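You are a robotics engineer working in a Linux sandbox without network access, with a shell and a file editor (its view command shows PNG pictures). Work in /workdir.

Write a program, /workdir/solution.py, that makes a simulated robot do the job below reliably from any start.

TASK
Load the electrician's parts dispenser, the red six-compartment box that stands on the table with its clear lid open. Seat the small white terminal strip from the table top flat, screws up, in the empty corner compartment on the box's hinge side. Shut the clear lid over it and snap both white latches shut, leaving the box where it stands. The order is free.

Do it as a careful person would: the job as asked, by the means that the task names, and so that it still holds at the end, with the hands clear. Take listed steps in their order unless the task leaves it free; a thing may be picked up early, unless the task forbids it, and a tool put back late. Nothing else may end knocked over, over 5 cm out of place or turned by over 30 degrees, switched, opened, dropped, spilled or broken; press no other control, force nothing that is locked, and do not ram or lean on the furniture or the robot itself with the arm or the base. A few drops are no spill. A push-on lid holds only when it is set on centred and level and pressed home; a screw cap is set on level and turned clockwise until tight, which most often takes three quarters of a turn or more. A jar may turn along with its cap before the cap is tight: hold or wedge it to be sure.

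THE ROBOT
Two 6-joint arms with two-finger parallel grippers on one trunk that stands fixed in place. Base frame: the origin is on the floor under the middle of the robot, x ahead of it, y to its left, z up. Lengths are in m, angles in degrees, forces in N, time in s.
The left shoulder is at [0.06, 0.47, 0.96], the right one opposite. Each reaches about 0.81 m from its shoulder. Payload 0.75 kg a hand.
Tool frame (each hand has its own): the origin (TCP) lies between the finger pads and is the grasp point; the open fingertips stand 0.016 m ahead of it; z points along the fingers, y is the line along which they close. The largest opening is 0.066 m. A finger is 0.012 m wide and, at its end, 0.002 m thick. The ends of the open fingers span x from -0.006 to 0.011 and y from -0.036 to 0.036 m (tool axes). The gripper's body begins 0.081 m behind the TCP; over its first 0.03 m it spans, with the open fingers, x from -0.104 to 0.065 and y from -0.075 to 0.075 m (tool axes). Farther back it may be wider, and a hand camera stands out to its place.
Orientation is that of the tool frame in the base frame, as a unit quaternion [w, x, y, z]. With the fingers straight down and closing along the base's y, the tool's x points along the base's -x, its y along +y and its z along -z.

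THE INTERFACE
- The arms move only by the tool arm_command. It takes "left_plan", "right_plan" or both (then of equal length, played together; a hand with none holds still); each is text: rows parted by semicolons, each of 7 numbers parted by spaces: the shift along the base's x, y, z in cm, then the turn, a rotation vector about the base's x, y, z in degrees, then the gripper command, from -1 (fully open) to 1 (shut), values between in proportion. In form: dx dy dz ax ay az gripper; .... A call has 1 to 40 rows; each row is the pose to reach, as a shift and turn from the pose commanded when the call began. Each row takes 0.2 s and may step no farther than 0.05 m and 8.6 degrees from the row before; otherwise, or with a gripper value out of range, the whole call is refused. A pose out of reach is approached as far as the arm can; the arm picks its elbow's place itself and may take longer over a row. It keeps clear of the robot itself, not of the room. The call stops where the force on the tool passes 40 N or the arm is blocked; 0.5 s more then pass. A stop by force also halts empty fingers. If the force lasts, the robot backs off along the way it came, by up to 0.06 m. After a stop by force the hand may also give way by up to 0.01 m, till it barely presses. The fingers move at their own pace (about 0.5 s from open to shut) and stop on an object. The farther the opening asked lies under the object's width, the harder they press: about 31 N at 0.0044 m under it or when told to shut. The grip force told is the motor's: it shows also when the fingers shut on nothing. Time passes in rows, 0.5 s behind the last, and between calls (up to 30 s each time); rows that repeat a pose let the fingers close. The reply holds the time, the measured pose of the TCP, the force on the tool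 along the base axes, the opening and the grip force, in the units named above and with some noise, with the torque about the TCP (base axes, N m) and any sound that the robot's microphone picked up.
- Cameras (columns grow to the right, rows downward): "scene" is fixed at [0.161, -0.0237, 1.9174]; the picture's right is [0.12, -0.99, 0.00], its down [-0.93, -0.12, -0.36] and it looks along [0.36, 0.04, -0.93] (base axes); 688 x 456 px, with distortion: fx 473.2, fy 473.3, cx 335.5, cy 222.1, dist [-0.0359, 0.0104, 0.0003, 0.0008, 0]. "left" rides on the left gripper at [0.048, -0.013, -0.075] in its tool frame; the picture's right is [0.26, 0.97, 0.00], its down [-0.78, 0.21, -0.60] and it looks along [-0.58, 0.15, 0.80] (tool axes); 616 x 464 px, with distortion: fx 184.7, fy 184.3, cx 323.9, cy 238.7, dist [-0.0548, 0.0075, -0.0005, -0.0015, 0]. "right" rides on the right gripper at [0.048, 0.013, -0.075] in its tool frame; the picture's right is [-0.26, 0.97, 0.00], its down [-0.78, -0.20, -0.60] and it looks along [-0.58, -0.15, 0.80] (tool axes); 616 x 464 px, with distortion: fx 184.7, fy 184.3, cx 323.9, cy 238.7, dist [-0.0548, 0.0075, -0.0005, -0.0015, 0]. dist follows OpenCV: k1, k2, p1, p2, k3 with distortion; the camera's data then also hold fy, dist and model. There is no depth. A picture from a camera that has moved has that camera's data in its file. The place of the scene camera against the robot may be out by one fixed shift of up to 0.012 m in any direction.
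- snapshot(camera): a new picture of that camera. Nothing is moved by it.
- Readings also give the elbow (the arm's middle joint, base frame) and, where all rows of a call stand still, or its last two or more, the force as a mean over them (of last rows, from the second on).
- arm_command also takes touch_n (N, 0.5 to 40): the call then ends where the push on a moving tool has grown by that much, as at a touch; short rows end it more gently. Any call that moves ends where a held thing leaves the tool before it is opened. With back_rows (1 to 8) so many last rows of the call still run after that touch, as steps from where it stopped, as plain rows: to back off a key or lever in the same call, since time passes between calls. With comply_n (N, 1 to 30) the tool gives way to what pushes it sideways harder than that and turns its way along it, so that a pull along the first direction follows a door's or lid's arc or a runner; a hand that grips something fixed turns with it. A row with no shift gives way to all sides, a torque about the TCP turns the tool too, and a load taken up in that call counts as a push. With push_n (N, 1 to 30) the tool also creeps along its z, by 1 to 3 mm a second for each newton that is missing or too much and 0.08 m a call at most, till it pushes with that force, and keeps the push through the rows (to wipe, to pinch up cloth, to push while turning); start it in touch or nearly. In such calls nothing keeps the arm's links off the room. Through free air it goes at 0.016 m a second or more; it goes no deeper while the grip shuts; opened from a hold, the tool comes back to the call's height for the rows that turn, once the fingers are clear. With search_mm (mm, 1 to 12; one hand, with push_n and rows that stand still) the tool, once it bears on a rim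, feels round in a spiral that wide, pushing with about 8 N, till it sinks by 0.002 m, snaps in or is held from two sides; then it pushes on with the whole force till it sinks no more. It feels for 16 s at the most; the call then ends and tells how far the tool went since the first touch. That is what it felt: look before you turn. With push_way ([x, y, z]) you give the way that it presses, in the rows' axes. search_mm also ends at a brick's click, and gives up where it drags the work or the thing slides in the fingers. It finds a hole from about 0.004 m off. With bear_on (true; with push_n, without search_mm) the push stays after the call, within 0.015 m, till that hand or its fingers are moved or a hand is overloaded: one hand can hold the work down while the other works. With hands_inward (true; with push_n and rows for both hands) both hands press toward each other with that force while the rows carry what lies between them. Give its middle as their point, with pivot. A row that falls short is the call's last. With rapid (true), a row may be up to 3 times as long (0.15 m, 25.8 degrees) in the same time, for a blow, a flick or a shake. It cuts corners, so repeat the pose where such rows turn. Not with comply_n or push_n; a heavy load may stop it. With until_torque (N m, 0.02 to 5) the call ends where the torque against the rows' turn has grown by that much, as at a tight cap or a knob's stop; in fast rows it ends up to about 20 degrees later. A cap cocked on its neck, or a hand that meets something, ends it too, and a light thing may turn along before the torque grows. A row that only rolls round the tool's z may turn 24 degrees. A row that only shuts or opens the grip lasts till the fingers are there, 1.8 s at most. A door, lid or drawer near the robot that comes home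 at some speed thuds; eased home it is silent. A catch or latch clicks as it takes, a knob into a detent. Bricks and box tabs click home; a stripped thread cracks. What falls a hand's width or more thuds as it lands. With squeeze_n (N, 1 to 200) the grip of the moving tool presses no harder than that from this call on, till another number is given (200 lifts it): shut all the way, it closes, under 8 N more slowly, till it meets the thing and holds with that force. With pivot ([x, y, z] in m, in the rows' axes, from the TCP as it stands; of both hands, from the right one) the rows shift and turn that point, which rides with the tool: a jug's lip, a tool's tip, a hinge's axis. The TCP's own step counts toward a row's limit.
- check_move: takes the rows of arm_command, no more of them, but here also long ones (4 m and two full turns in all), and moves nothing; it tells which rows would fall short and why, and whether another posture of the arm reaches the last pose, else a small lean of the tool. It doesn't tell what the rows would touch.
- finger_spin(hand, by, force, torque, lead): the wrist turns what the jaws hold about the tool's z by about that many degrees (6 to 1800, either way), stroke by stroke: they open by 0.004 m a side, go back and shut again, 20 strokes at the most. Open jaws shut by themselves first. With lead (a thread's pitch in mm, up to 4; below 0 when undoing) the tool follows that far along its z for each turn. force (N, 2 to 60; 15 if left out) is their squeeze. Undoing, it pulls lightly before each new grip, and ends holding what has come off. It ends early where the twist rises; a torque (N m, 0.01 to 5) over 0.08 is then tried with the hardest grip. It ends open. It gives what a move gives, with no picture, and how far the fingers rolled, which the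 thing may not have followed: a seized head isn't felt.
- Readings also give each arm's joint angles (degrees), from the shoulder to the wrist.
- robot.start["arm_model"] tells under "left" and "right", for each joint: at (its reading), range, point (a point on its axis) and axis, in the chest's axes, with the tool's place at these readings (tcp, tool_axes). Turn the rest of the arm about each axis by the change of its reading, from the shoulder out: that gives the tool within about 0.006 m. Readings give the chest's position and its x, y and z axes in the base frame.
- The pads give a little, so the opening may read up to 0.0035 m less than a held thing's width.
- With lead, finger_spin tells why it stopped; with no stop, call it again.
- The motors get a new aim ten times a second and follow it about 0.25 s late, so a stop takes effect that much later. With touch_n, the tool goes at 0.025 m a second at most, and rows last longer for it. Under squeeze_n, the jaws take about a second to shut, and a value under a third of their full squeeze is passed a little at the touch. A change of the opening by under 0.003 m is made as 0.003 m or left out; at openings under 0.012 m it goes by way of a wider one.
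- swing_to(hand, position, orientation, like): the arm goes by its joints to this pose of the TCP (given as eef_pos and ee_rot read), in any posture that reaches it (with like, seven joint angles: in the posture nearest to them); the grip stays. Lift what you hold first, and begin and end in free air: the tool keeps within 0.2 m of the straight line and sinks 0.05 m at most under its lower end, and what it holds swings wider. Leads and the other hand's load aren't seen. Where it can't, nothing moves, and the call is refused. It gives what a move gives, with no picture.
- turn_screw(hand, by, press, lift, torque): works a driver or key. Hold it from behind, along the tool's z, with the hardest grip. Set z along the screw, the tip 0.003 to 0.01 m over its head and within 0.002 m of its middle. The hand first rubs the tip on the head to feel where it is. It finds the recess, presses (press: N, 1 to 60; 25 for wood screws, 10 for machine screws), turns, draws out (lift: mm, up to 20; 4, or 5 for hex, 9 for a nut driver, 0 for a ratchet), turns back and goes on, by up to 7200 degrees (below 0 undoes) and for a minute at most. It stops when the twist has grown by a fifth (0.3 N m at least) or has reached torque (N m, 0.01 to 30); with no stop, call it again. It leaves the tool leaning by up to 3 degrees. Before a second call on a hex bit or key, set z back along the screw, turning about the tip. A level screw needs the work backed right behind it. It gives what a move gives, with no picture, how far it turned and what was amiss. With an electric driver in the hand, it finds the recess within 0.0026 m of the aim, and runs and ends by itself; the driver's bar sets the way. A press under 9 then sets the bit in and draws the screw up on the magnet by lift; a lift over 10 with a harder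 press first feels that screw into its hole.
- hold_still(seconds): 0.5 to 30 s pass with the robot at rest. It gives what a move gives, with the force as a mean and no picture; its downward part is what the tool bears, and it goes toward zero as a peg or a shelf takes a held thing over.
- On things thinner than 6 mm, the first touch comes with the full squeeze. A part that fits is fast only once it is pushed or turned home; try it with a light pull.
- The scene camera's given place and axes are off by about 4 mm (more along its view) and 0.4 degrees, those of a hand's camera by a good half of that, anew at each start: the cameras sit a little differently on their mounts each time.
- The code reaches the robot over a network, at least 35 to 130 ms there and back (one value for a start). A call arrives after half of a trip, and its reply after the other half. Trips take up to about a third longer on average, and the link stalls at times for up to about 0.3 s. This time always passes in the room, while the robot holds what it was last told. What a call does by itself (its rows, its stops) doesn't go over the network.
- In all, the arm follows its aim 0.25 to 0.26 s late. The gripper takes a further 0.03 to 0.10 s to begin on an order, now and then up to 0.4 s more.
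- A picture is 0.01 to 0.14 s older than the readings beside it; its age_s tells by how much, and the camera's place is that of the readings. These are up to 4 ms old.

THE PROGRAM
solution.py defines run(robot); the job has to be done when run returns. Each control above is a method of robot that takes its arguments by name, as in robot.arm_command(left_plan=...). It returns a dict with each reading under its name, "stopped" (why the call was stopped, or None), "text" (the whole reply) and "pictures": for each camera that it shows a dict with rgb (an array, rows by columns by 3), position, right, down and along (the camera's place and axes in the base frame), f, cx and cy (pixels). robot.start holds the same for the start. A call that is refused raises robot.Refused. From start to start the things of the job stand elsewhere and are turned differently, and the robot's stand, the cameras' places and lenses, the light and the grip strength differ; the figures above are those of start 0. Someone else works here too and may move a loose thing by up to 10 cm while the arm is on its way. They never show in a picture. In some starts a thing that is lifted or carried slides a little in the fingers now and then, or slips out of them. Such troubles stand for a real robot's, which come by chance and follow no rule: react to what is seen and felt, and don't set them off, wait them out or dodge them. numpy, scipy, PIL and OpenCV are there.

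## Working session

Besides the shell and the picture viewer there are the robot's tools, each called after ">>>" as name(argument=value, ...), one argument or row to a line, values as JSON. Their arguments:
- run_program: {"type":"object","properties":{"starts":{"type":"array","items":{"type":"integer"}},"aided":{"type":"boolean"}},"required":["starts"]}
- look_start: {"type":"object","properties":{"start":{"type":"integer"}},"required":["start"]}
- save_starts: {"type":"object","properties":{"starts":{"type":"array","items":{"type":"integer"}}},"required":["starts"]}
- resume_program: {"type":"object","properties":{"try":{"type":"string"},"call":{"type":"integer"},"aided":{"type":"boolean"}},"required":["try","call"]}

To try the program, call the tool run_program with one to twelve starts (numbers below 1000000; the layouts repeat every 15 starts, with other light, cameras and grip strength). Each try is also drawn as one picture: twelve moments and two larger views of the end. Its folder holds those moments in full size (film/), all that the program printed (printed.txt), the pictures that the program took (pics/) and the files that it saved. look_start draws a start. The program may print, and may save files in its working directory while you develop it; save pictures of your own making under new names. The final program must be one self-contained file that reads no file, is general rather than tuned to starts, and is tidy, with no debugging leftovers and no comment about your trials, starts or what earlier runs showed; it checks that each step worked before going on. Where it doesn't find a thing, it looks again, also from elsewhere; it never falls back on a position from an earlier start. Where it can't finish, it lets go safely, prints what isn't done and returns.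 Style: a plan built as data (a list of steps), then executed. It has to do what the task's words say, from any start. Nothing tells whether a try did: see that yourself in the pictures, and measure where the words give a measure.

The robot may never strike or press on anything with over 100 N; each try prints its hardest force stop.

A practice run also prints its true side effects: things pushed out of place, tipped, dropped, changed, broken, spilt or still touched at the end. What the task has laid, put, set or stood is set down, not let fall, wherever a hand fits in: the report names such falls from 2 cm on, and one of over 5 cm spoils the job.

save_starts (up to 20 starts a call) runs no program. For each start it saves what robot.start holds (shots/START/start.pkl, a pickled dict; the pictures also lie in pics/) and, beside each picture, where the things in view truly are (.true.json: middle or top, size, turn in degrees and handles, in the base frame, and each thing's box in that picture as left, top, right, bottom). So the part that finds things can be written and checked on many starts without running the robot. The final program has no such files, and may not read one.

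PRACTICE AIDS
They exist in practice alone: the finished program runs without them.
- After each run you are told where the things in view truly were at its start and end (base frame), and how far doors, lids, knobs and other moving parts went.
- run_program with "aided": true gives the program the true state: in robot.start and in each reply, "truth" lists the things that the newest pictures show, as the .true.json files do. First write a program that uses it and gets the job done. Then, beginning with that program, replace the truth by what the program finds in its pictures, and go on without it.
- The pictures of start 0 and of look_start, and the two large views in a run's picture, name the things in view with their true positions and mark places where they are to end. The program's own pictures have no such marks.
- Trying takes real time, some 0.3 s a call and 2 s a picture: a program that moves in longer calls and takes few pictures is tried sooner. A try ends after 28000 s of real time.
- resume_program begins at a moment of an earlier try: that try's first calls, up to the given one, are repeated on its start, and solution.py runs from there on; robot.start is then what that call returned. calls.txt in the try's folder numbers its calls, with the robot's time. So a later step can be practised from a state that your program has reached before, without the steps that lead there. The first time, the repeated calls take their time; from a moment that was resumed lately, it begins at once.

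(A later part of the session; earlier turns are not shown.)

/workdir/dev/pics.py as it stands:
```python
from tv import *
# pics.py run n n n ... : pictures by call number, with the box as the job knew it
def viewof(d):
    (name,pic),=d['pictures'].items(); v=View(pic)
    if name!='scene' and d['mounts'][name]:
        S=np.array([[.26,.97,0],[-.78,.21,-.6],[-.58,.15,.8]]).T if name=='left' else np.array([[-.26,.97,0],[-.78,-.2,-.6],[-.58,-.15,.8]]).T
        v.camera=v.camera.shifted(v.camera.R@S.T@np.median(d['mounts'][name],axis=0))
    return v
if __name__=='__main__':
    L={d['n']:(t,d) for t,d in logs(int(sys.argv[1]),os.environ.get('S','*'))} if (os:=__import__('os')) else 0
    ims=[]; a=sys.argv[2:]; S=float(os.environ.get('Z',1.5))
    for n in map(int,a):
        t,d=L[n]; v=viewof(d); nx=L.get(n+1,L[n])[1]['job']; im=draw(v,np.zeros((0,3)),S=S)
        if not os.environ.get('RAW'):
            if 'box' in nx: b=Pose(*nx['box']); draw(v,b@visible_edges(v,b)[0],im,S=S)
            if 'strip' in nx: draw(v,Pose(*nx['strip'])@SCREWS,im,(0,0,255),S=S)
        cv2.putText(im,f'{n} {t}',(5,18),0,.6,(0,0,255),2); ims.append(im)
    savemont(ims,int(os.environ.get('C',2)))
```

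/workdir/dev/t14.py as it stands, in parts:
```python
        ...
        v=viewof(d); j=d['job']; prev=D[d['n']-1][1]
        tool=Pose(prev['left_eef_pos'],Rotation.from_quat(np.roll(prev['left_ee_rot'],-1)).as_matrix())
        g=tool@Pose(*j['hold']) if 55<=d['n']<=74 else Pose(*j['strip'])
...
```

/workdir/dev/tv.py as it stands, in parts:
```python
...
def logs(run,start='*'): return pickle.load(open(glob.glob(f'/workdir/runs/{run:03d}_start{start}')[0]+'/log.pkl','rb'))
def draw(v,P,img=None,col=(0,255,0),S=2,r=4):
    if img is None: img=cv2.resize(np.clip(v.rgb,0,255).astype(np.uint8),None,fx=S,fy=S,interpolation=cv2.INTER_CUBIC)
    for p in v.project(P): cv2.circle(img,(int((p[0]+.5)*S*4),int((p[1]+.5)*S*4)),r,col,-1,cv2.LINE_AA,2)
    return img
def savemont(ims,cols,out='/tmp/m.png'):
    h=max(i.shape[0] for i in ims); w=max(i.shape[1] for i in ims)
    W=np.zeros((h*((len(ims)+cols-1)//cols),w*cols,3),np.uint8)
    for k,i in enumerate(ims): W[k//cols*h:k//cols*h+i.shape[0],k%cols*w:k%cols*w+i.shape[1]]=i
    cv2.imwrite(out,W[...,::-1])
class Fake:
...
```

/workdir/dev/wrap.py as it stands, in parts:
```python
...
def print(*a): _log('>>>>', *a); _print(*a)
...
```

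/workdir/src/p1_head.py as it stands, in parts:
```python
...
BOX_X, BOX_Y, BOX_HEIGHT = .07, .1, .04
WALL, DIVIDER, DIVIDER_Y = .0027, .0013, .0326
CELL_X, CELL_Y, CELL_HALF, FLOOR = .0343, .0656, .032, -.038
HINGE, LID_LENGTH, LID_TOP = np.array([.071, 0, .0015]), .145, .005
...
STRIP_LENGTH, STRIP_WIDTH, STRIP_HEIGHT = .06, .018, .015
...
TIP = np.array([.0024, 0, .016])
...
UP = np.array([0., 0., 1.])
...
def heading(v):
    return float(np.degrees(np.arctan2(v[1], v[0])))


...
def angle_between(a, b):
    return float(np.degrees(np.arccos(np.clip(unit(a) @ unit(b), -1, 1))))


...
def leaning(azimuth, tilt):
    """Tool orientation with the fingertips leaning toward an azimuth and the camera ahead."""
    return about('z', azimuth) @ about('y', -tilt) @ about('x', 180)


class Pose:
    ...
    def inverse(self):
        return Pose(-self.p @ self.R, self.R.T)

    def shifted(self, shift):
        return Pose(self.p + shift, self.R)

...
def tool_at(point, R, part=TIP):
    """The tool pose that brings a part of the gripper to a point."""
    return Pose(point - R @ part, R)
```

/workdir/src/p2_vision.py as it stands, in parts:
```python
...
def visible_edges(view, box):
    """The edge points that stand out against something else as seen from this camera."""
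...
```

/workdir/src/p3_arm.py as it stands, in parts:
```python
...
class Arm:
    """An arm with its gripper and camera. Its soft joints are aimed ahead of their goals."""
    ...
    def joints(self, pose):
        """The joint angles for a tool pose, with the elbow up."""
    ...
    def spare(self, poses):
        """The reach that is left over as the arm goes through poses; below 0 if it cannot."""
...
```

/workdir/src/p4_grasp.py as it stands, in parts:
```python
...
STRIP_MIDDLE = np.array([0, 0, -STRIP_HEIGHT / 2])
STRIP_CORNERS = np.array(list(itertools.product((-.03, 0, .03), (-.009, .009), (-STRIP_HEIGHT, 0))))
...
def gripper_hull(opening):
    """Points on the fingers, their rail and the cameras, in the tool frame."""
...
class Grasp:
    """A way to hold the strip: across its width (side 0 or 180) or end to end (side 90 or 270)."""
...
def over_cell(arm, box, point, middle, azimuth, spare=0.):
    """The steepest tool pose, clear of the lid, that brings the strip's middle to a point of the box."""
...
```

```bash
cd /workdir; cat > dev/tr.sh <<'E'
#!/bin/bash
# tr.sh run start from to : a part of a trace
sed -n "/^$3 /,/^$4 /p" /workdir/runs/$(printf %03d $1)_start$2/trace.txt | sed 's/  */ /g; s/\[ /[/g; s/ \]/]/g; s/ [0-9.]*s$//; s/ang 9[12][.0-9]*,45.[0-9],45.[0-9] //; s/strip \[[^]]*\] inbox/in/' | awk '/^ miss/{printf "%s", $0; next} {printf "\n%s", $0}' | cut -c1-${W:-260}; echo
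E
chmod +x dev/tr.sh; dev/tr.sh 20 2 55 68;  dev/tr.sh 20 3 59 76; dev/tr.sh 20 4 78 87
```

```text
55 pick_strip>take>follow l 84.4 [0.4254 -0.0789 0.8928] w 0.04 0.0 Fz -1.6  miss [-0.3 1.8 -0.6 0.4 0.2 -0.1] q [63. 54. 41. -24. 62. -135.]
 track_strip (([-0.,-0.3,-0.4,-0.9,-0.5,0.1]),([12,0]),'inbox',([-111.3,-153.1,-57.3]))
57 pick_strip>take>grip l 86.6 [0.4264 -0.0788 0.8933] w 0.0169 33.0 Fz 0.7 | box [0.536 0.073 0.929] [0. 5.9 0.] in [-115. -155. -53.] y157.0 t0
58 carry_strip>follow l 87.9 [0.4086 -0.0709 0.9171] w 0.0169 32.6 Fz -1.0 | box [0.536 0.073 0.929] [0. 5.9 0.] in [-136. -146. -31.] y157.0 t1 miss [-0.2 1.5 -5.7 0.6 -0. -0.1] q [64. 49. 47. -25. 63. -134.]
 track_strip (([-0.3,2.5,0.1,0.7,0.1,1.1]),([12,0]),'inbox',([-131.,-142.5,-35.7]))
60 carry_strip>follow l 90.2 [0.3649 -0.0561 0.9949] w 0.0169 33.4 Fz 1.1 | box [0.536 0.073 0.929] [0. 5.9 0.] in [-186. -131. 42.] y157.0 t1 miss [0.4 0.2 -1.9 0.5 0.2 -0.1] q [67. 38. 51. -25. 70. -133.]
 track_strip (([-0.,0.,-0.1,-0.2,-0.3,-0.1]),([12,0]),'inbox',([-184.8,-127.4,35.8]))
62 carry_strip>follow l 93.6 [0.5602 0.0269 0.9955] w 0.0169 32.7 Fz -8.1 | box [0.536 0.073 0.929] [0. 5.9 0.] in [10. -46. 61.] y146.0 t6 miss [0.3 -0.2 -1.3 0. 0.1 -0.] q [41. 46. 37. 0. 62. -172.]
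 track_strip (([0.,0.,0.,-1.,1.1,-0.2]),([12,0]),'inbox',([9.6,-46.8,61.8]))
 track_box (([0.2,0.6,0.2,0.1,-0.3,0.1]),([117,23]),([0.2,7.3,0.6]))
65 seat_strip>follow l 96.6 [0.5808 0.0066 0.9559] w 0.0169 33.3 Fz -2.6 | box [0.536 0.073 0.929] [0. 5.9 0.] in [34. -67. 24.] y146.0 t6 miss [-0.3 0.1 -0.4 0.2 0.3 0.2] q [42. 60. 19. -1. 67. -172.]
 track_box (([1.3,0.3,0.5,-0.1,-0.4,-0.]),([83,6]),([0.1,7.,0.6]))
 track_strip (([0.,0.,0.,0.1,-0.2,-0.1]),([12,0]),'inbox',([34.2,-68.1,24.4]))
67 seat_strip>follow l 98.5 [0.5816 0.0061 0.9668] w 0.0169 32.9 Fz -3.4 | box [0.536 0.073 0.929] [0. 5.9 0.] in [35. -67. 35.] y146.0 t6 miss [0.2 -0.5 16.7 -0.6 -1.2 0.] q [42. 60. 17. -1. 68. -172.]
 track_box (([-0.5,0.3,0.2,-0.3,-0.2,-0.]),([68,19]),([-0.2,6.8,0.5]))
 track_strip (([0.,0.,-0.,0.1,0.2,-0.1]),([12,0]),'inbox',([34.5,-68.6,35.4]))
>>>> Could not seat the strip: a pose is out of reach.
>>>> last):
 File "solution.py", line 1134, in run
 try: _run(Proxy(robot))
 ~~~~^^^^^^^^^^^^^^
 File "solution.py", line 1070, in run
 withdraw(job)
 ~~~~~~~~^^^^^
 File "solution.py", line 1033, in withdraw
 put_back(job)
 ~~~~~~~~^^^^^
 File "solution.py", line 1025, in put_back
 arm.follow(job.way_back[:1:-1] + arc[:1])
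 ~~~~~~~~~~^^^^^^^^^^^^^^^^^^^^^^^^^^^^^^^
 File "solution.py", line 1127, in w
 _follow(s, path, *a, **k); _log(' miss', _d(path[-1], s.pose), 'q', s.joints(s.pose).round())
 ~~~~~~~^^^^^^^^^^^^^^^^^^
 File "solution.py", line 542, in follow
 raise Trouble('a pose is out of reach')
<run_path>.Trouble: a pose is out of reach


59 carry_strip>follow l 88.8 [0.558 0.0209 0.9963] w 0.0171 23.0 Fz -6.5 | box [0.536 0.073 0.929] [0. 5.9 0.] in [15. -43. 61.] y137.0 t5 miss [0.1 0.2 -0.3 0. 0.1 0.1] q [41. 45. 39. 2. 60. 173.]
 track_strip (([0.,0.,-0.,-0.2,-0.,-0.]),([12,0]),'inbox',([13.,-45.2,62.8]))
 track_box (([-2.2,-1.5,0.4,0.,-0.3,-0.1]),([103,27]),([4.1,1.,-3.7]))
62 seat_strip>follow l 92.1 [0.5753 0.0002 0.9554] w 0.0171 23.1 Fz -0.4 | box [0.536 0.073 0.929] [0. 5.9 0.] in [37. -63. 22.] y137.0 t5 miss [0.3 0.7 -1.2 0.2 -0. 0.1] q [42. 58. 23. 2. 64. 173.]
 track_box (([-2.6,-1.5,0.1,-0.3,-0.4,0.2]),([71,23]),([3.8,0.6,-3.4]))
 track_strip (([-0.,0.,0.,-0.4,0.3,-0.]),([12,0]),'inbox',([36.8,-64.5,23.1]))
64 seat_strip>follow l 94.0 [0.572 -0.0012 0.9459] w 0.0171 22.9 Fz 0.2 | box [0.536 0.073 0.929] [0. 5.9 0.] in [34. -64. 13.] y137.0 t4 miss [-0.6 0.1 -4.3 0.2 0.1 -0.1] q [42. 57. 26. 1. 63. 174.]
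 track_box (([-0.8,-0.8,0.3,0.1,0.,-0.2]),([77,11]),([3.9,0.6,-3.6]))
 track_strip (([0.,-0.,-0.1,0.2,-0.,-0.]),([12,0]),'inbox',([34.4,-65.6,13.5]))
66 seat_strip>follow l 95.7 [0.5719 -0.0015 0.9417] w 0.0171 22.1 Fz 1.7 | box [0.536 0.073 0.929] [0. 5.9 0.] in [34. -65. 9.] y137.0 t4 miss [0.4 0.3 -2.8 0.1 0.2 0.2] q [42. 57. 26. 1. 62. 174.]
 track_box (([-0.5,-0.3,0.,0.1,0.1,-0.]),([79,7]),([4.,0.7,-3.6]))
 track_strip (([0.,0.,0.,-0.1,0.2,-0.]),([12,0]),'inbox',([34.6,-65.6,9.5]))
68 seat_strip>lower>follow l 97.5 [0.5707 -0.0005 0.9342] w 0.0171 23.2 Fz 1.3 | box [0.536 0.073 0.929] [0. 5.9 0.] in [34. -64. 1.] y137.0 t4 miss [-0.3 1.1 -2.1 0.2 0.4 0.2] q [42. 56. 30. 1. 60. 174.]
69 seat_strip>lower>follow l 98.3 [0.5702 -0. 0.9299] w 0.0171 22.7 Fz 1.9 | box [0.536 0.073 0.929] [0. 5.9 0.] in [35. -63. -3.] y137.0 t4 miss [-0.7 1.3 -2.4 0.2 0.4 0.2] q [42. 56. 32. 1. 58. 174.]
70 seat_strip>lower>follow l 99.1 [0.5693 0.001 0.9229] w 0.0171 22.9 Fz -0.4 | box [0.536 0.073 0.929] [0. 5.9 0.] in [34. -62. -10.] y137.0 t4 miss [-1.6 2. -5.4 0.5 0.2 0.] q [42. 55. 34. 1. 57. 174.]
71 seat_strip>lower>follow l 99.9 [0.569 0.0002 0.9256] w 0.0171 23.1 Fz 5.4 | box [0.536 0.073 0.929] [0. 5.9 0.] in [34. -63. -8.] y136.0 t4 miss [-1.8 1. 1.3 0.2 0.3 -0.5] q [42. 55. 34. 2. 57. 173.]
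 track_box (([-1.4,-1.4,0.1,-0.,0.4,-0.3]),([73,11]),([3.9,1.,-4.]))
 track_strip (([-0.,-0.,-0.,0.,-0.,0.]),([12,0]),'inbox',([33.7,-64.1,-7.2]))
73 seat_strip>lower>follow l 101.7 [0.5702 -0.0015 0.919] w 0.0171 23.1 Fz 3.0 | box [0.536 0.073 0.929] [0. 5.9 0.] in [36. -64. -14.] y136.0 t5 miss [1.3 0.6 -1.3 -0. -0.2 -0.] q [42. 55. 34. 2. 56. 173.]
74 seat_strip>lower>follow l 102.6 [0.5686 -0.0013 0.9181] w 0.0171 22.8 Fz 1.5 | box [0.535 0.074 0.928] [-0. 5.5 0.5] in [34. -65. -15.] y136.0 t5 miss [-0.2 0.5 1.8 0. 0. -0.2] q [42. 55. 35. 2. 56. 173.]
75 seat_strip>lower>follow l 103.4 [0.5684 -0.0017 0.918] w 0.0171 23.0 Fz 2.8 | box [0.535 0.074 0.928] [-0. 5.5 0.5] in [34. -65. -15.] y137.0 t5 miss [-0.4 -0.2 5.7 -0.2 -0.2 -0.1] q [42. 55. 36. 2. 55. 173.]
 track_box (([-1.1,-0.3,-0.6,-0.,-0.6,-0.1]),([75,6]),([3.9,0.4,-4.1]))
 track_strip (([0.,-0.,0.,-0.1,0.2,-0.]),([12,0]),'inbox',([34.5,-65.7,-14.3]))
>>>> Could not seat the strip: the strip did not go down into the corner.
77 withdraw>put_back>follow l 109.3 [0.4023 -0.066 0.9509] w 0.0171 23.9 Fz -1.3 | box [0.535 0.074 0.928] [-0. 5.5 0.5] in [-132. -128. 3.] y102.0 t3 miss [-1.5 -0.5 2.4 -0.1 0.1 -0.4] q [54. 39. 57. 12. 53. 146.]
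78 withdraw>put_back>follow l 111.8 [0.4087 -0.1056 0.908] w 0.0171 23.1 Fz -0.9 | box [0.535 0.074 0.928] [-0. 5.5 0.5] in [-122. -167. -38.] y103.0 t2 miss [-0.4 -0.8 -0.9 0.1 0.1 0.1] q [56. 51. 43. 10. 55. 149.]
79 put_back>set_down>lower>follow l 112.8 [0.41 -0.1082 0.9056] w 0.0171 23.6 Fz -0.5 | box [0.535 0.074 0.928] [-0. 5.5 0.5] in [-119. -170. -41.] y102.0 t3 miss [0.6 -1.5 -0.8 -0.2 -0.3 -0.2] q [56. 52. 42. 10. 55. 149.]
80 put_back>set_down>lower>follow l 113.7 [0.4089 -0.1068 0.9007] w 0.0171 22.5 Fz -1.6 | box [0.535 0.074 0.928] [-0. 5.5 0.5] in [-120. -168. -46.] y103.0 t2 miss [-0.5 -0.1 -1.7 0.3 -0. -0.1] q [56. 52. 43. 10. 55. 149.]
81 put_back>set_down>lower>follow l 114.5 [0.4091 -0.1068 0.9009] w 0.0171 22.9 Fz -1.5 | box [0.535 0.074 0.928] [-0. 5.5 0.5] in [-120. -168. -45.] y103.0 t2 miss [-0.3 -0.1 2.5 0.3 -0. -0.1] q [56. 52. 43. 10. 55. 149.]
82 put_back>set_down>lower>follow l 115.3 [0.4091 -0.1068 0.8963] w 0.0171 22.9 Fz -1.1 | box [0.535 0.074 0.928] [-0. 5.5 0.5] in [-120. -168. -50.] y103.0 t2 miss [-0.3 -0.1 1.9 0. -0.1 -0.2] q [56. 52. 44. 10. 53. 148.]
83 put_back>set_down>lower>follow l 116.5 [0.4097 -0.1076 0.8949] w 0.0171 22.6 Fz 7.9 | box [0.535 0.074 0.928] [-0. 5.5 0.5] in [-119. -169. -51.] y103.0 t2 miss [0.3 -0.9 4.5 -0.6 -0.2 -0.] q [56. 52. 45. 10. 52. 148.]
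84 put_back>set_down>lower>follow l 117.3 [0.4098 -0.1077 0.8932] w 0.0171 23.4 Fz 7.4 | box [0.535 0.074 0.928] [-0. 5.5 0.5] in [-119. -169. -53.] y103.0 t0 miss [0.4 -1. 6.8 -0.5 -0.1 -0.] q [56. 52. 45. 10. 52. 148.]
85 put_back>set_down>release>follow l 118.1 [0.4099 -0.1078 0.8932] w 0.0171 22.8 Fz 7.0  miss [0.1 -0.1 0. -0.2 -0. -0.] q [56. 52. 45. 11. 52. 148.]
86 put_back>set_down>release>grip l 119.8 [0.4153 -0.1058 0.8925] w 0.0387 0.0 Fz 9.7 
87 withdraw>put_back>set_down>follow l 121.8 [0.3972 -0.0548 0.9767] w 0.039 0.0 Fz 1.2  miss [-0.8 -0.2 0.1 -0.1 -0.1 -0.1] q [54. 35. 60. 11. 54. 147.]
88 withdraw>follow l 123.9 [0.3844 -0.0186 1.0369] w 0.039 0.0 Fz 3.3  miss [-0.6 0.3 1.4 -0. 0. 0.1] q [53. 25. 65. 11. 59. 146.]
89 withdraw>park>travel>swing l 125.7 [0.2192 0.2558 1.1682] w 0.039 0.0 Fz 7.9 
90 withdraw>park>travel>swing l 128.4 [0.32 0.4696 1.1699] w 0.039 0.0 Fz -6.9 
91 withdraw>park>travel>swing l 129.4 [0.3037 0.4707 1.1598] w 0.039 0.0 Fz 10.0 
93 survey_corner>travel>swing l 133.4 [0.2608 0.3064 1.1713] w 0.039 0.1 Fz -10.8 
94 survey_corner>travel>swing l 135.3 [0.5419 0.0477 1.0332] w 0.039 0.1 Fz -5.0 
 track_box (([2.8,1.8,-8.1,6.1,-5.,-3.7]),([176,16]),([4.1,1.3,-3.6]))
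 track_strip None
 seatings [(-44,39.0)]
96 overview>park>travel>swing l 139.8 [0.2662 0.3006 1.1681] w 0.039 0.0 Fz 8.0 
97 overview>park>travel>swing l 142.7 [0.3215 0.4696 1.1689] w 0.039 0.0 Fz -8.1 
98 overview>park>travel>swing l 143.7 [0.3038 0.4695 1.1593] w 0.039 0.0 Fz 9.6 
100 pick_strip>hover>travel>swing l 148.8 [0.3187 0.4702 1.1712] w 0.039 0.0 Fz -11.3 
101 pick_strip>hover>travel>swing l 151.6 [0.2207 0.2605 1.1705] w 0.039 0.0 Fz 5.7 
102 pick_strip>hover>travel>swing l 153.5 [0.4051 -0.0475 0.992] w 0.039 0.0 Fz -1.4 
103 pick_strip>hover>follow l 154.8 [0.4058 -0.0527 0.9819] w 0.066 0.0 Fz -5.1  miss [0.8 -1.8 0.4 -0.4 -0.3 0.1] q [53. 36. 58. 14. 56. 153.]
 track_strip (([-2.3,-2.5,-3.3,2.5,-5.6,-7.]),([12,0]),'inbox',([-115.5,-184.8,-34.7]))
105 pick_strip>hover>follow l 158.5 [0.4007 -0.0555 0.9792] w 0.066 0.1 Fz -2.5  miss [1. -0. 0.4 -0.2 0.1 0.1] q [54. 36. 58. 12. 56. 146.]
 track_strip (([-0.4,-0.6,1.,-0.7,-0.3,0.1]),([12,0]),'inbox',([-115.9,-185.4,-33.6]))
107 pick_strip>take>follow l 162.9 [0.4065 -0.08 0.9379] w 0.0399 0.0 Fz -1.2  miss [-0.4 1. 0.6 0.3 0. 0.] q [55. 43. 53. 12. 53. 147.]
 track_strip (([-2.7,-1.3,0.1,-0.4,0.3,-0.3]),([12,0]),'inbox',([-118.6,-186.9,-33.5]))
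109 pick_strip>take>follow l 165.0 [0.408 -0.0953 0.9173] w 0.0399 0.0 Fz 2.9  miss [-0.5 -0.3 0.9 -0.2 0.1 0.3] q [56. 47. 50. 12. 51. 147.]
 track_strip (([-1.4,-0.1,-0.5,0.4,1.1,0.1]),([12,0]),'inbox',([-120.,-187.1,-34.]))
111 pick_strip>take>follow l 166.9 [0.4108 -0.1078 0.894] w 0.0399 0.0 Fz -1.3  miss [-0.3 0.5 -0.8 0.2 0. -0.1] q [56. 53. 43. 12. 54. 148.]
 track_strip (([-1.5,-0.6,0.5,0.3,-2.4,0.]),([12,0]),'inbox',([-121.2,-187.7,-33.5]))
113 pick_strip>take>grip l 169.2 [0.4103 -0.1083 0.8936] w 0.0171 22.8 Fz 0.3 | box [0.535 0.074 0.928] [-0. 5.5 0.5] in [-118. -169. -52.] y104.0 t0
114 carry_strip>follow l 170.4 [0.4073 -0.0912 0.9227] w 0.0171 22.7 Fz -0.7 | box [0.535 0.074 0.928] [-0. 5.5 0.5] in [-125. -152. -23.] y104.0 t0 miss [1.9 -0.9 -0.5 -0.1 -0.1 0.] q [55. 47. 49. 13. 54. 147.]
 track_strip (([0.1,-0.8,0.2,-0.2,0.9,1.1]),([12,0]),'inbox',([-126.5,-168.5,-6.1]))
116 carry_strip>follow l 172.5 [0.3926 -0.0454 0.9976] w 0.0171 23.2 Fz 0.7 | box [0.535 0.074 0.928] [-0. 5.5 0.5] in [-148. -106. 50.] y104.0 t0 miss [-0.5 -0.4 0. -0. 0.2 0.] q [54. 33. 59. 13. 58. 146.]
 track_strip (([0.,0.,0.1,-0.1,0.6,-0.]),([12,0]),'inbox',([-146.1,-119.,65.5]))
118 carry_strip>follow l 175.5 [0.5581 0.0212 0.9958] w 0.0171 22.8 Fz -7.4 | box [0.535 0.074 0.928] [-0. 5.5 0.5] in [16. -43. 60.] y138.0 t4 miss [0.5 0.5 -1.8 0.2 0.2 -0.2] q [41. 46. 38. 3. 61. 172.]
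 track_strip (([0.,0.,0.,-1.1,0.6,-0.1]),([12,0]),'inbox',([12.1,-45.,62.5]))
 track_box (([-2.5,-1.2,0.6,-0.1,-0.7,-0.1]),([97,31]),([4.,0.6,-3.7]))
121 seat_strip>follow l 178.7 [0.5762 -0.0004 0.9574] w 0.0171 22.9 Fz -0.5 | box [0.535 0.074 0.928] [-0. 5.5 0.5] in [36. -64. 23.] y138.0 t3 miss [1.2 0. -0.3 0.2 0.1 0.2] q [42. 61. 15. 1. 68. 174.]
 track_box (([-1.9,-1.7,-0.,-0.3,-0.2,0.4]),([73,22]),([3.7,0.4,-3.3]))
 track_strip (([0.,-0.,-0.1,0.7,-0.4,0.]),([12,0]),'inbox',([36.8,-65.,24.2]))
123 seat_strip>follow l 180.8 [0.573 0.0005 0.9499] w 0.0171 22.8 Fz 2.2 | box [0.535 0.074 0.928] [-0. 5.5 0.5] in [35. -63. 16.] y138.0 t3 miss [-0.4 1.9 -1.5 0.5 0.4 -0.1] q [42. 57. 26. 1. 63. 174.]
 track_box (([-1.2,-0.3,0.1,0.1,-0.1,-0.4]),([74,17]),([3.8,0.3,-3.7]))
 track_strip (([0.,0.,0.,0.3,-0.5,-0.]),([12,0]),'inbox',([35.,-63.7,16.3]))
125 seat_strip>follow l 182.6 [0.5702 -0.0017 0.9438] w 0.0171 22.6 Fz 1.0 | box [0.535 0.074 0.928] [-0. 5.5 0.5] in [32. -65. 9.] y138.0 t3 miss [-1.3 -0.1 -1.5 0.3 0.3 0.2] q [42. 55. 30. 1. 60. 174.]
 track_box (([-0.3,-0.6,0.6,0.1,0.1,-0.1]),([78,9]),([4.,0.4,-3.8]))
 track_strip (([0.,-0.,0.,-0.1,0.4,-0.]),([12,0]),'inbox',([32.9,-65.7,9.9]))
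127 seat_strip>lower>follow l 184.2 [0.5698 -0.0014 0.9368] w 0.0171 22.2 Fz 1.3 | box [0.535 0.074 0.928] [-0. 5.5 0.5] in [33. -65. 3.] y138.0 t3 miss [-1.3 0.4 -0.9 0.3 -0. 0.] q [43. 55. 32. 1. 58. 174.]
128 seat_strip>lower>follow l 185.2 [0.5706 -0.001 0.928] w 0.0171 23.0 Fz 4.2 | box [0.535 0.074 0.928] [-0. 5.5 0.5] in [35. -65. -6.] y138.0 t3 miss [-0.5 0.5 -5.7 0.1 0.1 -0.1] q [42. 55. 34. 1. 56. 173.]
129 seat_strip>lower>follow l 186.1 [0.5712 -0.0014 0.9288] w 0.0171 23.5 Fz -2.5 | box [0.535 0.074 0.928] [-0. 5.5 0.5] in [36. -65. -5.] y138.0 t3 miss [0.1 -0.2 -0.9 -0. -0.1 -0.] q [42. 55. 34. 1. 56. 173.]
130 seat_strip>lower>follow l 187.1 [0.5712 -0.0006 0.9181] w 0.0171 23.4 Fz -0.8 | box [0.535 0.074 0.928] [-0. 5.5 0.5] in [37. -64. -16.] y138.0 t3 miss [0.2 0.3 -7.6 0.2 0.3 -0.] q [42. 55. 35. 2. 55. 173.]
 track_box (([-2.2,-1.7,-0.3,0.1,0.4,-0.3]),([70,11]),([4.1,0.8,-4.1]))
 track_strip (([0.,0.,0.,0.2,-0.3,-0.1]),([12,0]),'inbox',([36.9,-64.6,-14.9]))
132 seat_strip>lower>follow l 188.8 [0.5691 -0.0012 0.9181] w 0.0171 22.7 Fz -7.7 | box [0.535 0.075 0.928] [-0. 5.5 0.5] in [35. -66. -16.] y138.0 t3 miss [0.8 1.3 -2.9 0.2 -0. -0.] q [42. 55. 36. 2. 54. 173.]
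133 seat_strip>lower>follow l 189.7 [0.5682 -0.0026 0.9176] w 0.0171 23.0 Fz 1.0 | box [0.535 0.075 0.928] [-0. 5.5 0.5] in [34. -67. -16.] y138.0 t3 miss [-0.1 -0.4 0.6 -0.3 -0.5 0.] q [43. 54. 38. 2. 53. 173.]
134 seat_strip>lower>follow l 190.6 [0.5689 -0.0033 0.9177] w 0.0171 23.3 Fz 2.2 | box [0.535 0.075 0.928] [-0. 5.5 0.5] in [34. -68. -17.] y138.0 t4 miss [0.6 -1.4 4.7 -0.8 -0.2 -0.] q [42. 54. 37. 2. 53. 173.]
135 seat_strip>lower>follow l 191.4 [0.5695 -0.0043 0.9167] w 0.0171 23.3 Fz 15.2 | box [0.535 0.075 0.928] [-0. 5.5 0.5] in [35. -69. -17.] y138.0 t4 miss [1.3 -2.7 7.7 -1.1 -0.8 -0.1] q [42. 54. 38. 2. 52. 173.]
 track_box (([-0.5,-0.1,-0.,-0.1,-0.3,-0.1]),([70,7]),([3.9,0.5,-4.2]))
 track_strip (([0.,0.,-0.,0.2,0.1,-0.1]),([12,0]),'inbox',([35.8,-68.4,-16.4]))
>>>> Could not seat the strip: the strip did not go down into the corner.
>>>> last):
 File "solution.py", line 1134, in run
 try: _run(Proxy(robot))
 ~~~~^^^^^^^^^^^^^^
 File "solution.py", line 1070, in run
 withdraw(job)
 ~~~~~~~~^^^^^
 File "solution.py", line 1033, in withdraw
 put_back(job)
 ~~~~~~~~^^^^^
 File "solution.py", line 1025, in put_back
 arm.follow(job.way_back[:1:-1] + arc[:1])
 ~~~~~~~~~~^^^^^^^^^^^^^^^^^^^^^^^^^^^^^^^
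 File "solution.py", line 1127, in w
 _follow(s, path, *a, **k); _log(' miss', _d(path[-1], s.pose), 'q', s.joints(s.pose).round())
 ~~~~~~~^^^^^^^^^^^^^^^^^^
 File "solution.py", line 542, in follow
 raise Trouble('a pose is out of reach')
<run_path>.Trouble: a pose is out of reach


78 seat_strip>lower>follow l 103.3 [0.5741 0.0535 0.9142] w 0.0168 32.7 Fz 7.3 | box [0.535 0.124 0.928] [-0. 5.5 0.5] in [35. -65. -18.] y136.0 t8 miss [0.4 2.5 -1.8 0.2 -0.2 0.2] q [37. 45. 54. 8. 47. 170.]
79 seat_strip>lower>follow l 104.0 [0.574 0.0503 0.9136] w 0.0168 32.8 Fz -0.5 | box [0.535 0.123 0.928] [0.4 5.3 0.5] in [35. -68. -18.] y136.0 t8 miss [0.7 -0.9 1.6 -0. -0.2 0.1] q [38. 46. 54. 8. 47. 171.]
80 seat_strip>lower>follow l 104.8 [0.5746 0.0493 0.9124] w 0.0168 32.9 Fz 12.8 | box [0.535 0.123 0.927] [0.9 3.9 0.5] in [35. -69. -19.] y136.0 t9 miss [1.7 -2. 4.4 -0.5 -0.7 -0.] q [38. 45. 54. 8. 46. 170.]
81 seat_strip>lower>follow l 105.6 [0.5744 0.049 0.9126] w 0.0168 33.2 Fz 15.5 | box [0.535 0.123 0.927] [1.4 2.8 0.5] in [35. -70. -19.] y136.0 t9 miss [1.8 -2.5 8.6 -0.7 -1.1 -0.] q [38. 45. 55. 8. 45. 170.]
 track_box (([-1.1,-1.6,-1.1,1.1,-2.3,-0.1]),([63,11]),([3.1,3.3,-0.4]))
 track_strip (([-0.,0.,-0.,0.3,-0.,-0.1]),([12,0]),'inbox',([35.8,-68.9,-18.3]))
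83 seat_strip>release>follow l 107.0 [0.5744 0.049 0.9128] w 0.0168 32.9 Fz 14.9  miss [-0.1 0.8 0.2 -0.3 0. -0.1] q [38. 45. 55. 8. 45. 170.]
84 seat_strip>release>grip l 109.4 [0.5745 0.0491 0.9139] w 0.0246 0.2 Fz -1.6 | box [0.536 0.124 0.928] [1.4 3.3 1.] in [35. -71. -30.] y141.0 t3
86 seat_strip>follow l 112.1 [0.545 0.0784 0.9713] w 0.025 0.0 Fz -1.4 | box [0.535 0.127 0.929] [-0. 5.9 0.5] in [35. -71. -30.] y141.0 t6 miss [-1.8 0.9 0.7 0.1 0.2 0.] q [37. 33. 66. 8. 47. 170.]
 track_box (([0.4,6.1,0.3,-1.,2.1,0.]),([173,13]),([2.1,5.3,-0.4]))
 track_strip (([-6.1,3.8,6.1,1.,4.5,5.5]),([11,0]),'inbox',([27.,-63.1,-25.1]))
>>>> Could not seat the strip: the strip does not lie flat in the corner.
88 withdraw>follow l 116.8 [0.5155 0.1061 1.0289] w 0.025 0.0 Fz 0.7  miss [-1.5 -0.6 0.5 -0.3 -0. -0.2] q [37. 22. 72. 8. 51. 170.]
89 withdraw>park>travel>swing l 118.7 [0.2745 0.3109 1.1687] w 0.025 0.0 Fz 7.7 
90 withdraw>park>travel>swing l 120.9 [0.1948 0.2429 1.1688] w 0.025 0.1 Fz -0.4 
91 withdraw>park>travel>swing l 122.5 [0.2541 0.1388 1.2017] w 0.025 0.1 Fz -20.0 
93 survey_corner>travel>swing l 124.9 [0.1947 0.2409 1.1688] w 0.025 0.0 Fz 10.7 
94 survey_corner>travel>swing l 127.0 [0.2751 0.3161 1.1682] w 0.025 0.0 Fz 9.6 
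95 survey_corner>travel>swing l 129.0 [0.5348 0.1012 1.0218] w 0.025 0.0 Fz -3.7 
 track_box (([-1.1,-3.2,-1.3,3.,1.6,-1.]),([158,20]),([2.6,7.4,-0.6]))
 track_strip None
 seatings [(-42,39.5),(-44,39.0),(-32,34.0)]
97 overview>park>travel>swing l 133.9 [0.2765 0.3141 1.1686] w 0.025 0.0 Fz 7.5 
98 overview>park>travel>swing l 136.0 [0.195 0.2428 1.1686] w 0.025 0.0 Fz -0.9 
99 overview>park>travel>swing l 137.6 [0.255 0.1387 1.2016] w 0.025 0.1 Fz -20.0 
>>>> Could not lay the strip ready: no way was found to take the strip to the box.
102 survey_corner>travel>swing l 146.9 [0.195 0.2419 1.169] w 0.025 0.0 Fz 10.6 
103 survey_corner>travel>swing l 149.0 [0.2753 0.3162 1.1684] w 0.025 0.1 Fz 10.1 
104 survey_corner>travel>swing l 151.0 [0.5358 0.1022 1.02] w 0.025 0.0 Fz -4.1 
 track_box (([-2.,-4.2,0.4,2.7,1.2,-1.]),([155,21]),([2.6,6.9,-0.6]))
 track_strip None
 seatings [(-44,39.0),(-42,40.0),(-32,34.0)]
106 overview>park>travel>swing l 155.7 [0.277 0.3144 1.1683] w 0.025 0.0 Fz 8.6 
107 overview>park>travel>swing l 157.8 [0.1947 0.2434 1.1687] w 0.025 0.1 Fz -2.2 
108 overview>park>travel>swing l 159.4 [0.2547 0.1386 1.2014] w 0.025 0.1 Fz -19.9 
>>>> Could not lay the strip ready: no way was found to take the strip to the box.
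111 survey_corner>travel>swing l 168.4 [0.1949 0.2414 1.1683] w 0.025 0.0 Fz 11.9 
112 survey_corner>travel>swing l 170.5 [0.2751 0.3161 1.1684] w 0.025 0.0 Fz 9.0 
113 survey_corner>travel>swing l 172.6 [0.5362 0.1027 1.0213] w 0.025 0.1 Fz -3.6 
 track_box (([-1.5,-3.3,-1.,3.1,1.2,-1.]),([158,17]),([2.8,7.,-0.6]))
 track_strip (([-0.1,-2.,-5.1,12.7,8.,3.8]),([7,4]),'inbox',([33.7,-67.8,-35.3]))
 seatings [(-44,39.0),(-42,40.0),(-32,34.0)]
115 overview>park>travel>swing l 177.0 [0.277 0.3144 1.1683] w 0.025 0.1 Fz 9.1 
116 overview>park>travel>swing l 179.1 [0.1949 0.2427 1.1685] w 0.025 0.0 Fz -1.2 
117 overview>park>travel>swing l 180.7 [0.2547 0.1391 1.2019] w 0.025 0.1 Fz -18.1 
>>>> Could not lay the strip ready: no way was found to take the strip to the box.
>>>> Not done: lay the strip ready, pick up the strip, carry the strip, seat the strip, shut the lid, snap the right latch, snap the left latch, take the hands away.
```

```bash
cd /workdir/dev; cat > pm.py <<'E'
from pics import *
import os
# pm.py run:start:n ... : pictures from several tries
ims=[]; S=float(os.environ.get('Z',1)); cache={}
for a in sys.argv[1:]:
    r,s,n=map(int,a.split(':'))
    if (r,s) not in cache: cache[r,s]={d['n']:(t,d) for t,d in logs(r,s)}
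    L=cache[r,s]; t,d=L[n]; v=viewof(d); nx=L.get(n+1,L[n])[1]['job']; im=draw(v,np.zeros((0,3)),S=S)
    if not os.environ.get('RAW'):
        if 'box' in nx: b=Pose(*nx['box']); draw(v,b@visible_edges(v,b)[0],im,S=S,r=3)
    if os.environ.get('CROP'):
        x0,y0,x1,y1=(int(int(k)*S) for k in os.environ['CROP'].split(',')); im=im[y0:y1,x0:x1].copy()
    cv2.putText(im,a,(5,18),0,.6,(0,0,255),2); ims.append(im)
savemont(ims,int(os.environ.get('C',2)))
E
Z=2 CROP=180,120,460,400 C=3 python3 pm.py 20:3:75 20:4:86 20:4:91
```

```text
Traceback (most recent call last):
  File "/workdir/dev/pm.py", line 8, in <module>
    L=cache[r,s]; t,d=L[n]; v=viewof(d); nx=L.get(n+1,L[n])[1]['job']; im=draw(v,np.zeros((0,3)),S=S)
                              ~~~~~~^^^
  File "/workdir/dev/pics.py", line 4, in viewof
    (name,pic),=d['pictures'].items(); v=View(pic)
    ^^^^^^^^^^^
ValueError: not enough values to unpack (expected 1, got 0)
```

```bash
cd /workdir/dev; Z=2 CROP=190,130,450,400 C=3 python3 pm.py 20:3:76 20:4:82 20:4:85 20:4:87 20:4:96 20:2:68
```

```text
(no output)
```

View /tmp/m.png

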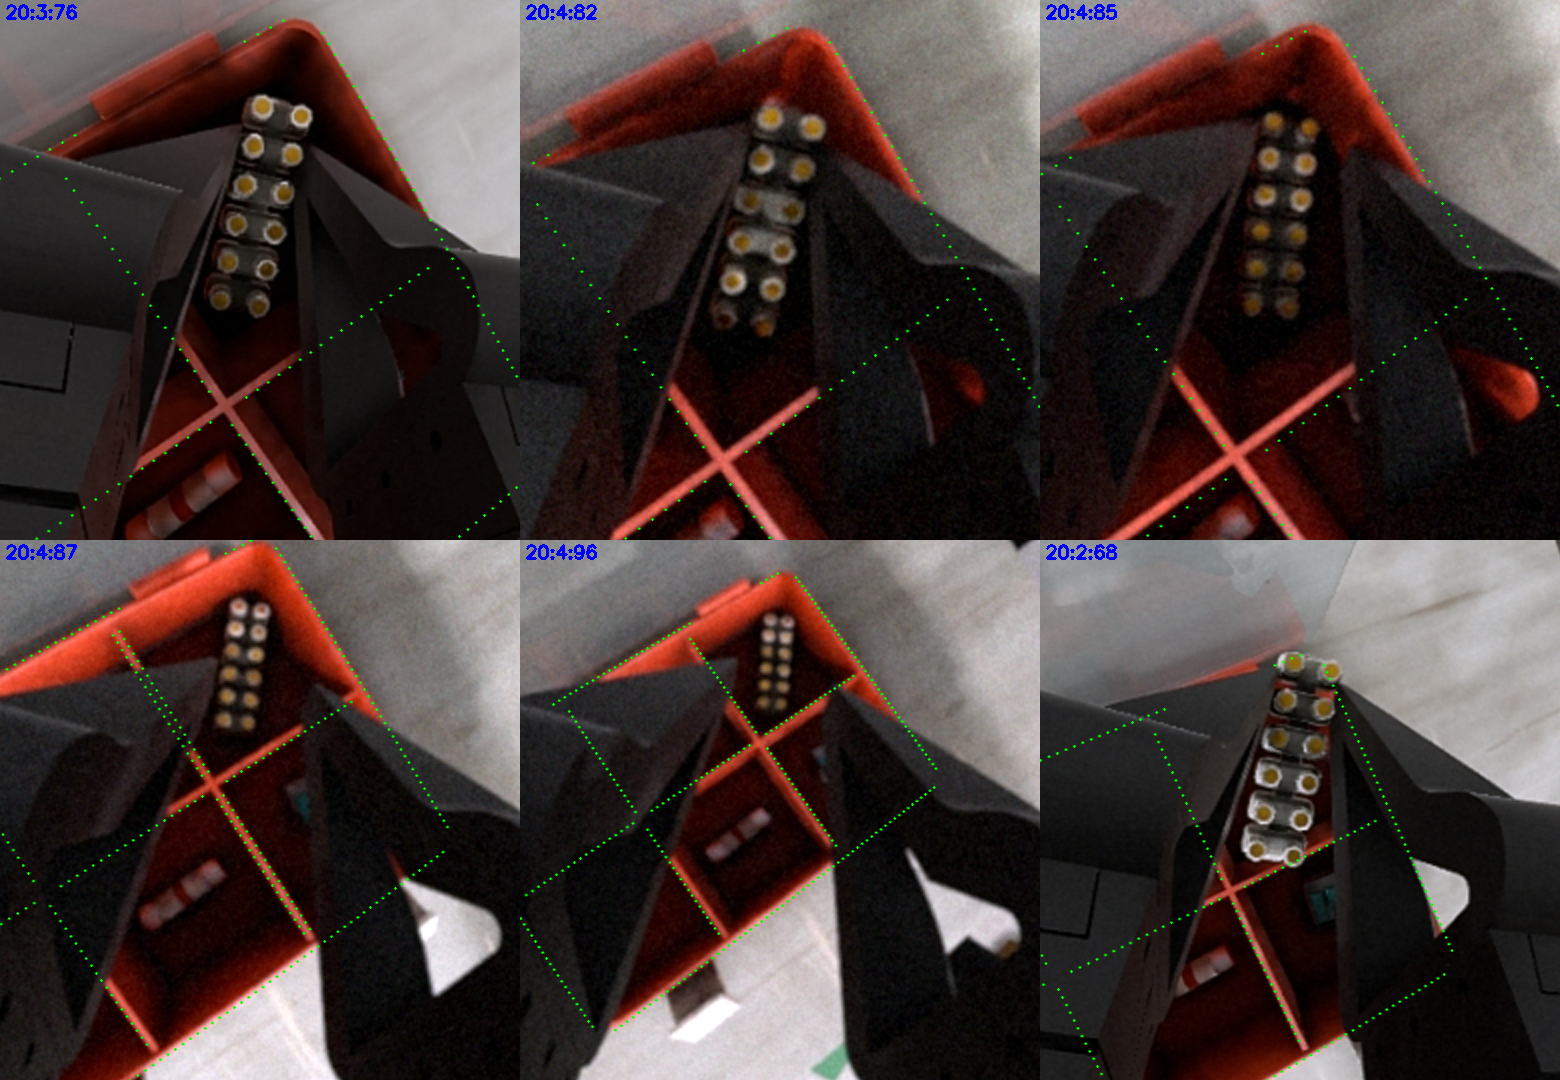

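```bash
cd /workdir/dev; cat > t17.py <<'E'
from pics import *
def edge(k,w=.018,t0=.002):
    d=np.arange(0,.07,.001)
    return np.concatenate([np.c_[-.0022-.366*d,s*(w/2+f*(t0+k*d)+(1-f)*.102*d),.016-d] for s in(-1,1) for f in (0,1)])
def gap(T,k):
    P=(T@edge(k)).reshape(4,-1,3); out=[]
    for e in P:
        a=np.minimum(e[:,0]-DIVIDER,-DIVIDER_Y-DIVIDER-e[:,1]); i=np.argmax(a<0); out.append(e[i,2]*1e3 if i else 99)
    return np.array(out)
if __name__=='__main__':
  for r,s in ((17,1),(19,1),(20,3),(20,4),(20,5)):
    L=logs(r,s)
    for i,(t,d) in enumerate(L[:-1]):
        if d.get('pictures') and 'seat_strip' in t and 'lower' in L[i-1][0]:
            prev=L[i-1][1]; j=L[i+1][1]['job']; b=Pose(*j['box'])
            T=b.inverse()@Pose(prev['left_eef_pos'],Rotation.from_quat(np.roll(prev['left_ee_rot'],-1)).as_matrix())
            st=T@Pose(*j['hold'])
            if (st@STRIP_MIDDLE)[2]<-.012: print(r,s,d['n'],'tip',(T@TIP*1e3).round(1),'az %.1f tilt %.1f roll %.1f'%(heading(T.R[:,2]),angle_between(T.R[:,2],-UP),90-angle_between(T.R[:,1],UP)),'mid',(st@STRIP_MIDDLE*1e3).round(1),'slope %.0f'%angle_between(st.R[:,2],UP),[gap(T,k).round() for k in (.1,.25,.4)])
E
python3 t17.py
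```

```text
17 1 71 tip [ 50.5 -78.7 -20.5] az -40.5 tilt 36.2 roll 0.4 mid [ 35.2 -66.2 -23.6] slope 13 [array([9., 8., 9., 9.]), array([9., 3., 9., 5.]), array([ 9., -0.,  9.,  2.])]
19 1 77 tip [ 50.1 -78.1 -21.5] az -39.1 tilt 35.7 roll -0.6 mid [ 36.1 -67.1 -20. ] slope 11 [array([9., 8., 8., 7.]), array([9., 3., 8., 4.]), array([ 9., -1.,  8.,  1.])]
20 3 76 tip [ 46.7 -77.8 -16.8] az -44.6 tilt 37.8 roll 0.4 mid [ 34.9 -66.5 -14.1] slope 6 [array([9., 7., 9., 9.]), array([9., 4., 9., 5.]), array([9., 1., 9., 3.])]
20 3 131 tip [ 49.5 -76.7 -16.4] az -43.6 tilt 38.5 roll -0.1 mid [ 37.1 -65.2 -15. ] slope 6 [array([ 8.,  7., 11., 10.]), array([ 8.,  4., 11.,  6.]), array([ 8.,  1., 11.,  3.])]
20 4 82 tip [ 49.2 -81.5 -17.6] az -46.6 tilt 40.0 roll 2.1 mid [ 35.7 -68.1 -18.4] slope 11 [array([8., 7., 9., 8.]), array([8., 3., 9., 5.]), array([ 8., -0.,  9.,  2.])]
20 5 84 tip [ 50.7 -81.9 -23.3] az -36.3 tilt 35.5 roll -0.1 mid [ 34.9 -70.5 -23.5] slope 5 [array([13., 11.,  7.,  5.]), array([13.,  5.,  7.,  2.]), array([13.,  1.,  7., -0.])]
```

```bash
cd /workdir/dev; cat > t18.py <<'E'
from t17 import *
hull=gripper_hull(STRIP_WIDTH)
for nose,ahead in ((9,.018),(15,.018),(15,.021)):
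 for az in (-50,-46,-42,-38,-34,-30):
  row=[]
  for clear in (.004,.0025,.001):
    best=None
    for z in np.arange(-.005,-.034,-.001):
        for tilt in np.arange(25,50,.5):
            g=Grasp(None,0,tilt-nose,ahead); st=g.tool.inverse()
            T=tool_at([0,0,z],leaning(az,tilt),st@STRIP_MIDDLE); C=T@st@STRIP_CORNERS
            tips=T@[[.007,s*.015,.016] for s in(-1,1)]
            C=np.r_[C,tips]
            T=T.shifted([BOX_X-WALL-clear-C[:,0].max(),-BOX_Y+WALL+clear-C[:,1].min(),0])
            if (T@hull)[:,0].max()<HINGE[0]-.004: break
        if gap(T,.4).min()<0: break
        best=(round(z*1e3),tilt,((T@st@STRIP_MIDDLE)[:2]*1e3).round(1).tolist())
    row.append(str(best))
  print(nose,ahead,az,*row)
E
python3 t18.py
```

```text
9 0.018 -50 (-11, np.float64(49.5), [36.6, -63.9]) (-12, np.float64(49.5), [38.1, -65.4]) (-12, np.float64(49.5), [39.6, -66.9])
9 0.018 -46 (-16, np.float64(43.0), [35.4, -64.9]) (-15, np.float64(44.5), [36.9, -66.4]) (-15, np.float64(46.0), [38.4, -67.9])
9 0.018 -42 (-20, np.float64(37.0), [34.4, -66.0]) (-20, np.float64(38.0), [35.9, -67.5]) (-20, np.float64(39.5), [37.4, -69.0])
9 0.018 -38 (-25, np.float64(31.5), [33.5, -67.2]) (-25, np.float64(33.0), [35.0, -68.7]) (-25, np.float64(34.0), [36.5, -70.2])
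9 0.018 -34 (-27, np.float64(29.0), [32.7, -68.5]) (-28, np.float64(29.5), [34.2, -70.0]) (-29, np.float64(30.5), [35.7, -71.5])
9 0.018 -30 (-28, np.float64(28.5), [32.1, -69.2]) (-29, np.float64(29.0), [33.6, -70.8]) (-29, np.float64(30.0), [35.1, -72.3])
15 0.018 -50 (-12, np.float64(49.5), [36.5, -63.8]) (-13, np.float64(49.5), [38.0, -65.3]) (-14, np.float64(49.5), [39.5, -66.8])
15 0.018 -46 (-17, np.float64(42.5), [35.3, -64.8]) (-17, np.float64(44.0), [36.8, -66.3]) (-16, np.float64(46.0), [38.3, -67.8])
15 0.018 -42 (-22, np.float64(36.5), [34.3, -65.9]) (-22, np.float64(38.0), [35.8, -67.4]) (-21, np.float64(39.5), [37.3, -68.9])
15 0.018 -38 (-27, np.float64(31.5), [33.4, -67.2]) (-26, np.float64(33.0), [34.9, -68.7]) (-27, np.float64(34.0), [36.4, -70.2])
15 0.018 -34 (-29, np.float64(28.5), [32.6, -68.5]) (-29, np.float64(29.5), [34.1, -70.0]) (-29, np.float64(30.5), [35.6, -71.5])
15 0.018 -30 (-30, np.float64(28.0), [32.0, -69.3]) (-30, np.float64(29.0), [33.5, -70.8]) (-30, np.float64(30.0), [35.0, -72.3])
15 0.021 -50 (-14, np.float64(49.5), [36.5, -63.8]) (-14, np.float64(49.5), [38.0, -65.3]) (-15, np.float64(49.5), [39.5, -66.8])
15 0.021 -46 (-17, np.float64(45.0), [35.3, -64.8]) (-17, np.float64(46.5), [36.8, -66.3]) (-16, np.float64(48.0), [38.3, -67.8])
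15 0.021 -42 (-22, np.float64(38.5), [34.3, -65.9]) (-22, np.float64(40.0), [35.8, -67.4]) (-22, np.float64(41.5), [37.3, -68.9])
15 0.021 -38 (-26, np.float64(33.5), [33.4, -66.3]) (-27, np.float64(34.5), [34.9, -67.8]) (-27, np.float64(36.0), [36.4, -69.4])
15 0.021 -34 (-30, np.float64(30.0), [32.6, -67.0]) (-30, np.float64(31.0), [34.1, -68.5]) (-31, np.float64(32.0), [35.6, -70.0])
15 0.021 -30 (-31, np.float64(29.5), [32.0, -67.9]) (-31, np.float64(30.5), [33.5, -69.4]) (-31, np.float64(31.5), [35.0, -70.9])
```

```bash
cd /workdir/dev; cat > t19.py <<'E'
from pics import *
D={d['n']:(t,d) for t,d in logs(20,2)}
for n in (62,65,67):
    d=D[n][1]; print(n,d['left_joint angles'],d['kw']['left_plan'].split(';')[-2:])
a=Arm(Fake(2),'left'); j=D[67][1]['job']; b=Pose(*j['box']); h=Pose(*j['hold'])
for z in (.025,.018,.012,0,-.02):
    p=over_cell(a,b,np.array([CELL_X,-CELL_Y-.0015,z]),h@STRIP_MIDDLE,-36); print(z,a.joints(p).round(1),round(a.spare([p]),4),angle_between(p.R[:,2],-b.R[:,2]))
E
python3 t19.py
```

```text
62 [41.5, 46.1, 0.0, 37.3, 0.1, 62.2, -172.4] ['18.203 7.322 -1.892 -4.592 1.544 -10.571 1.000', '19.952 8.103 -1.868 -5.228 1.616 -11.620 1.000']
65 [41.8, 59.5, 0.0, 19.2, -0.5, 66.4, -171.9] ['1.622 -1.990 -3.375 -0.217 -0.599 0.417 1.000', '1.899 -2.261 -3.934 -0.239 -0.708 0.434 1.000']
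67 [41.8, 59.9, 0.0, 16.6, -0.8, 67.7, -172.2] ['-0.019 0.018 1.077 -0.370 -0.793 -0.334 1.000', '-0.039 0.036 2.153 -0.739 -1.586 -0.667 1.000']
0.025 [  41.7   58.5   21.    -0.5   65.  -172.2] 0.0012 40.99999999999998
0.018 [  41.7   60.3   18.5   -0.4   66.7 -172.2] 0.0002 39.999999999999986
0.012 [  41.8   60.3   19.5   -0.3   66.3 -172.2] 0.0005 39.5
0 [  41.8   60.7   20.7   -0.2   65.6 -172.2] 0.001 38.49999999999998
-0.02 [  41.9   63.2   18.9    0.    66.9 -172.3] 0.0003 36.49999999999998
```

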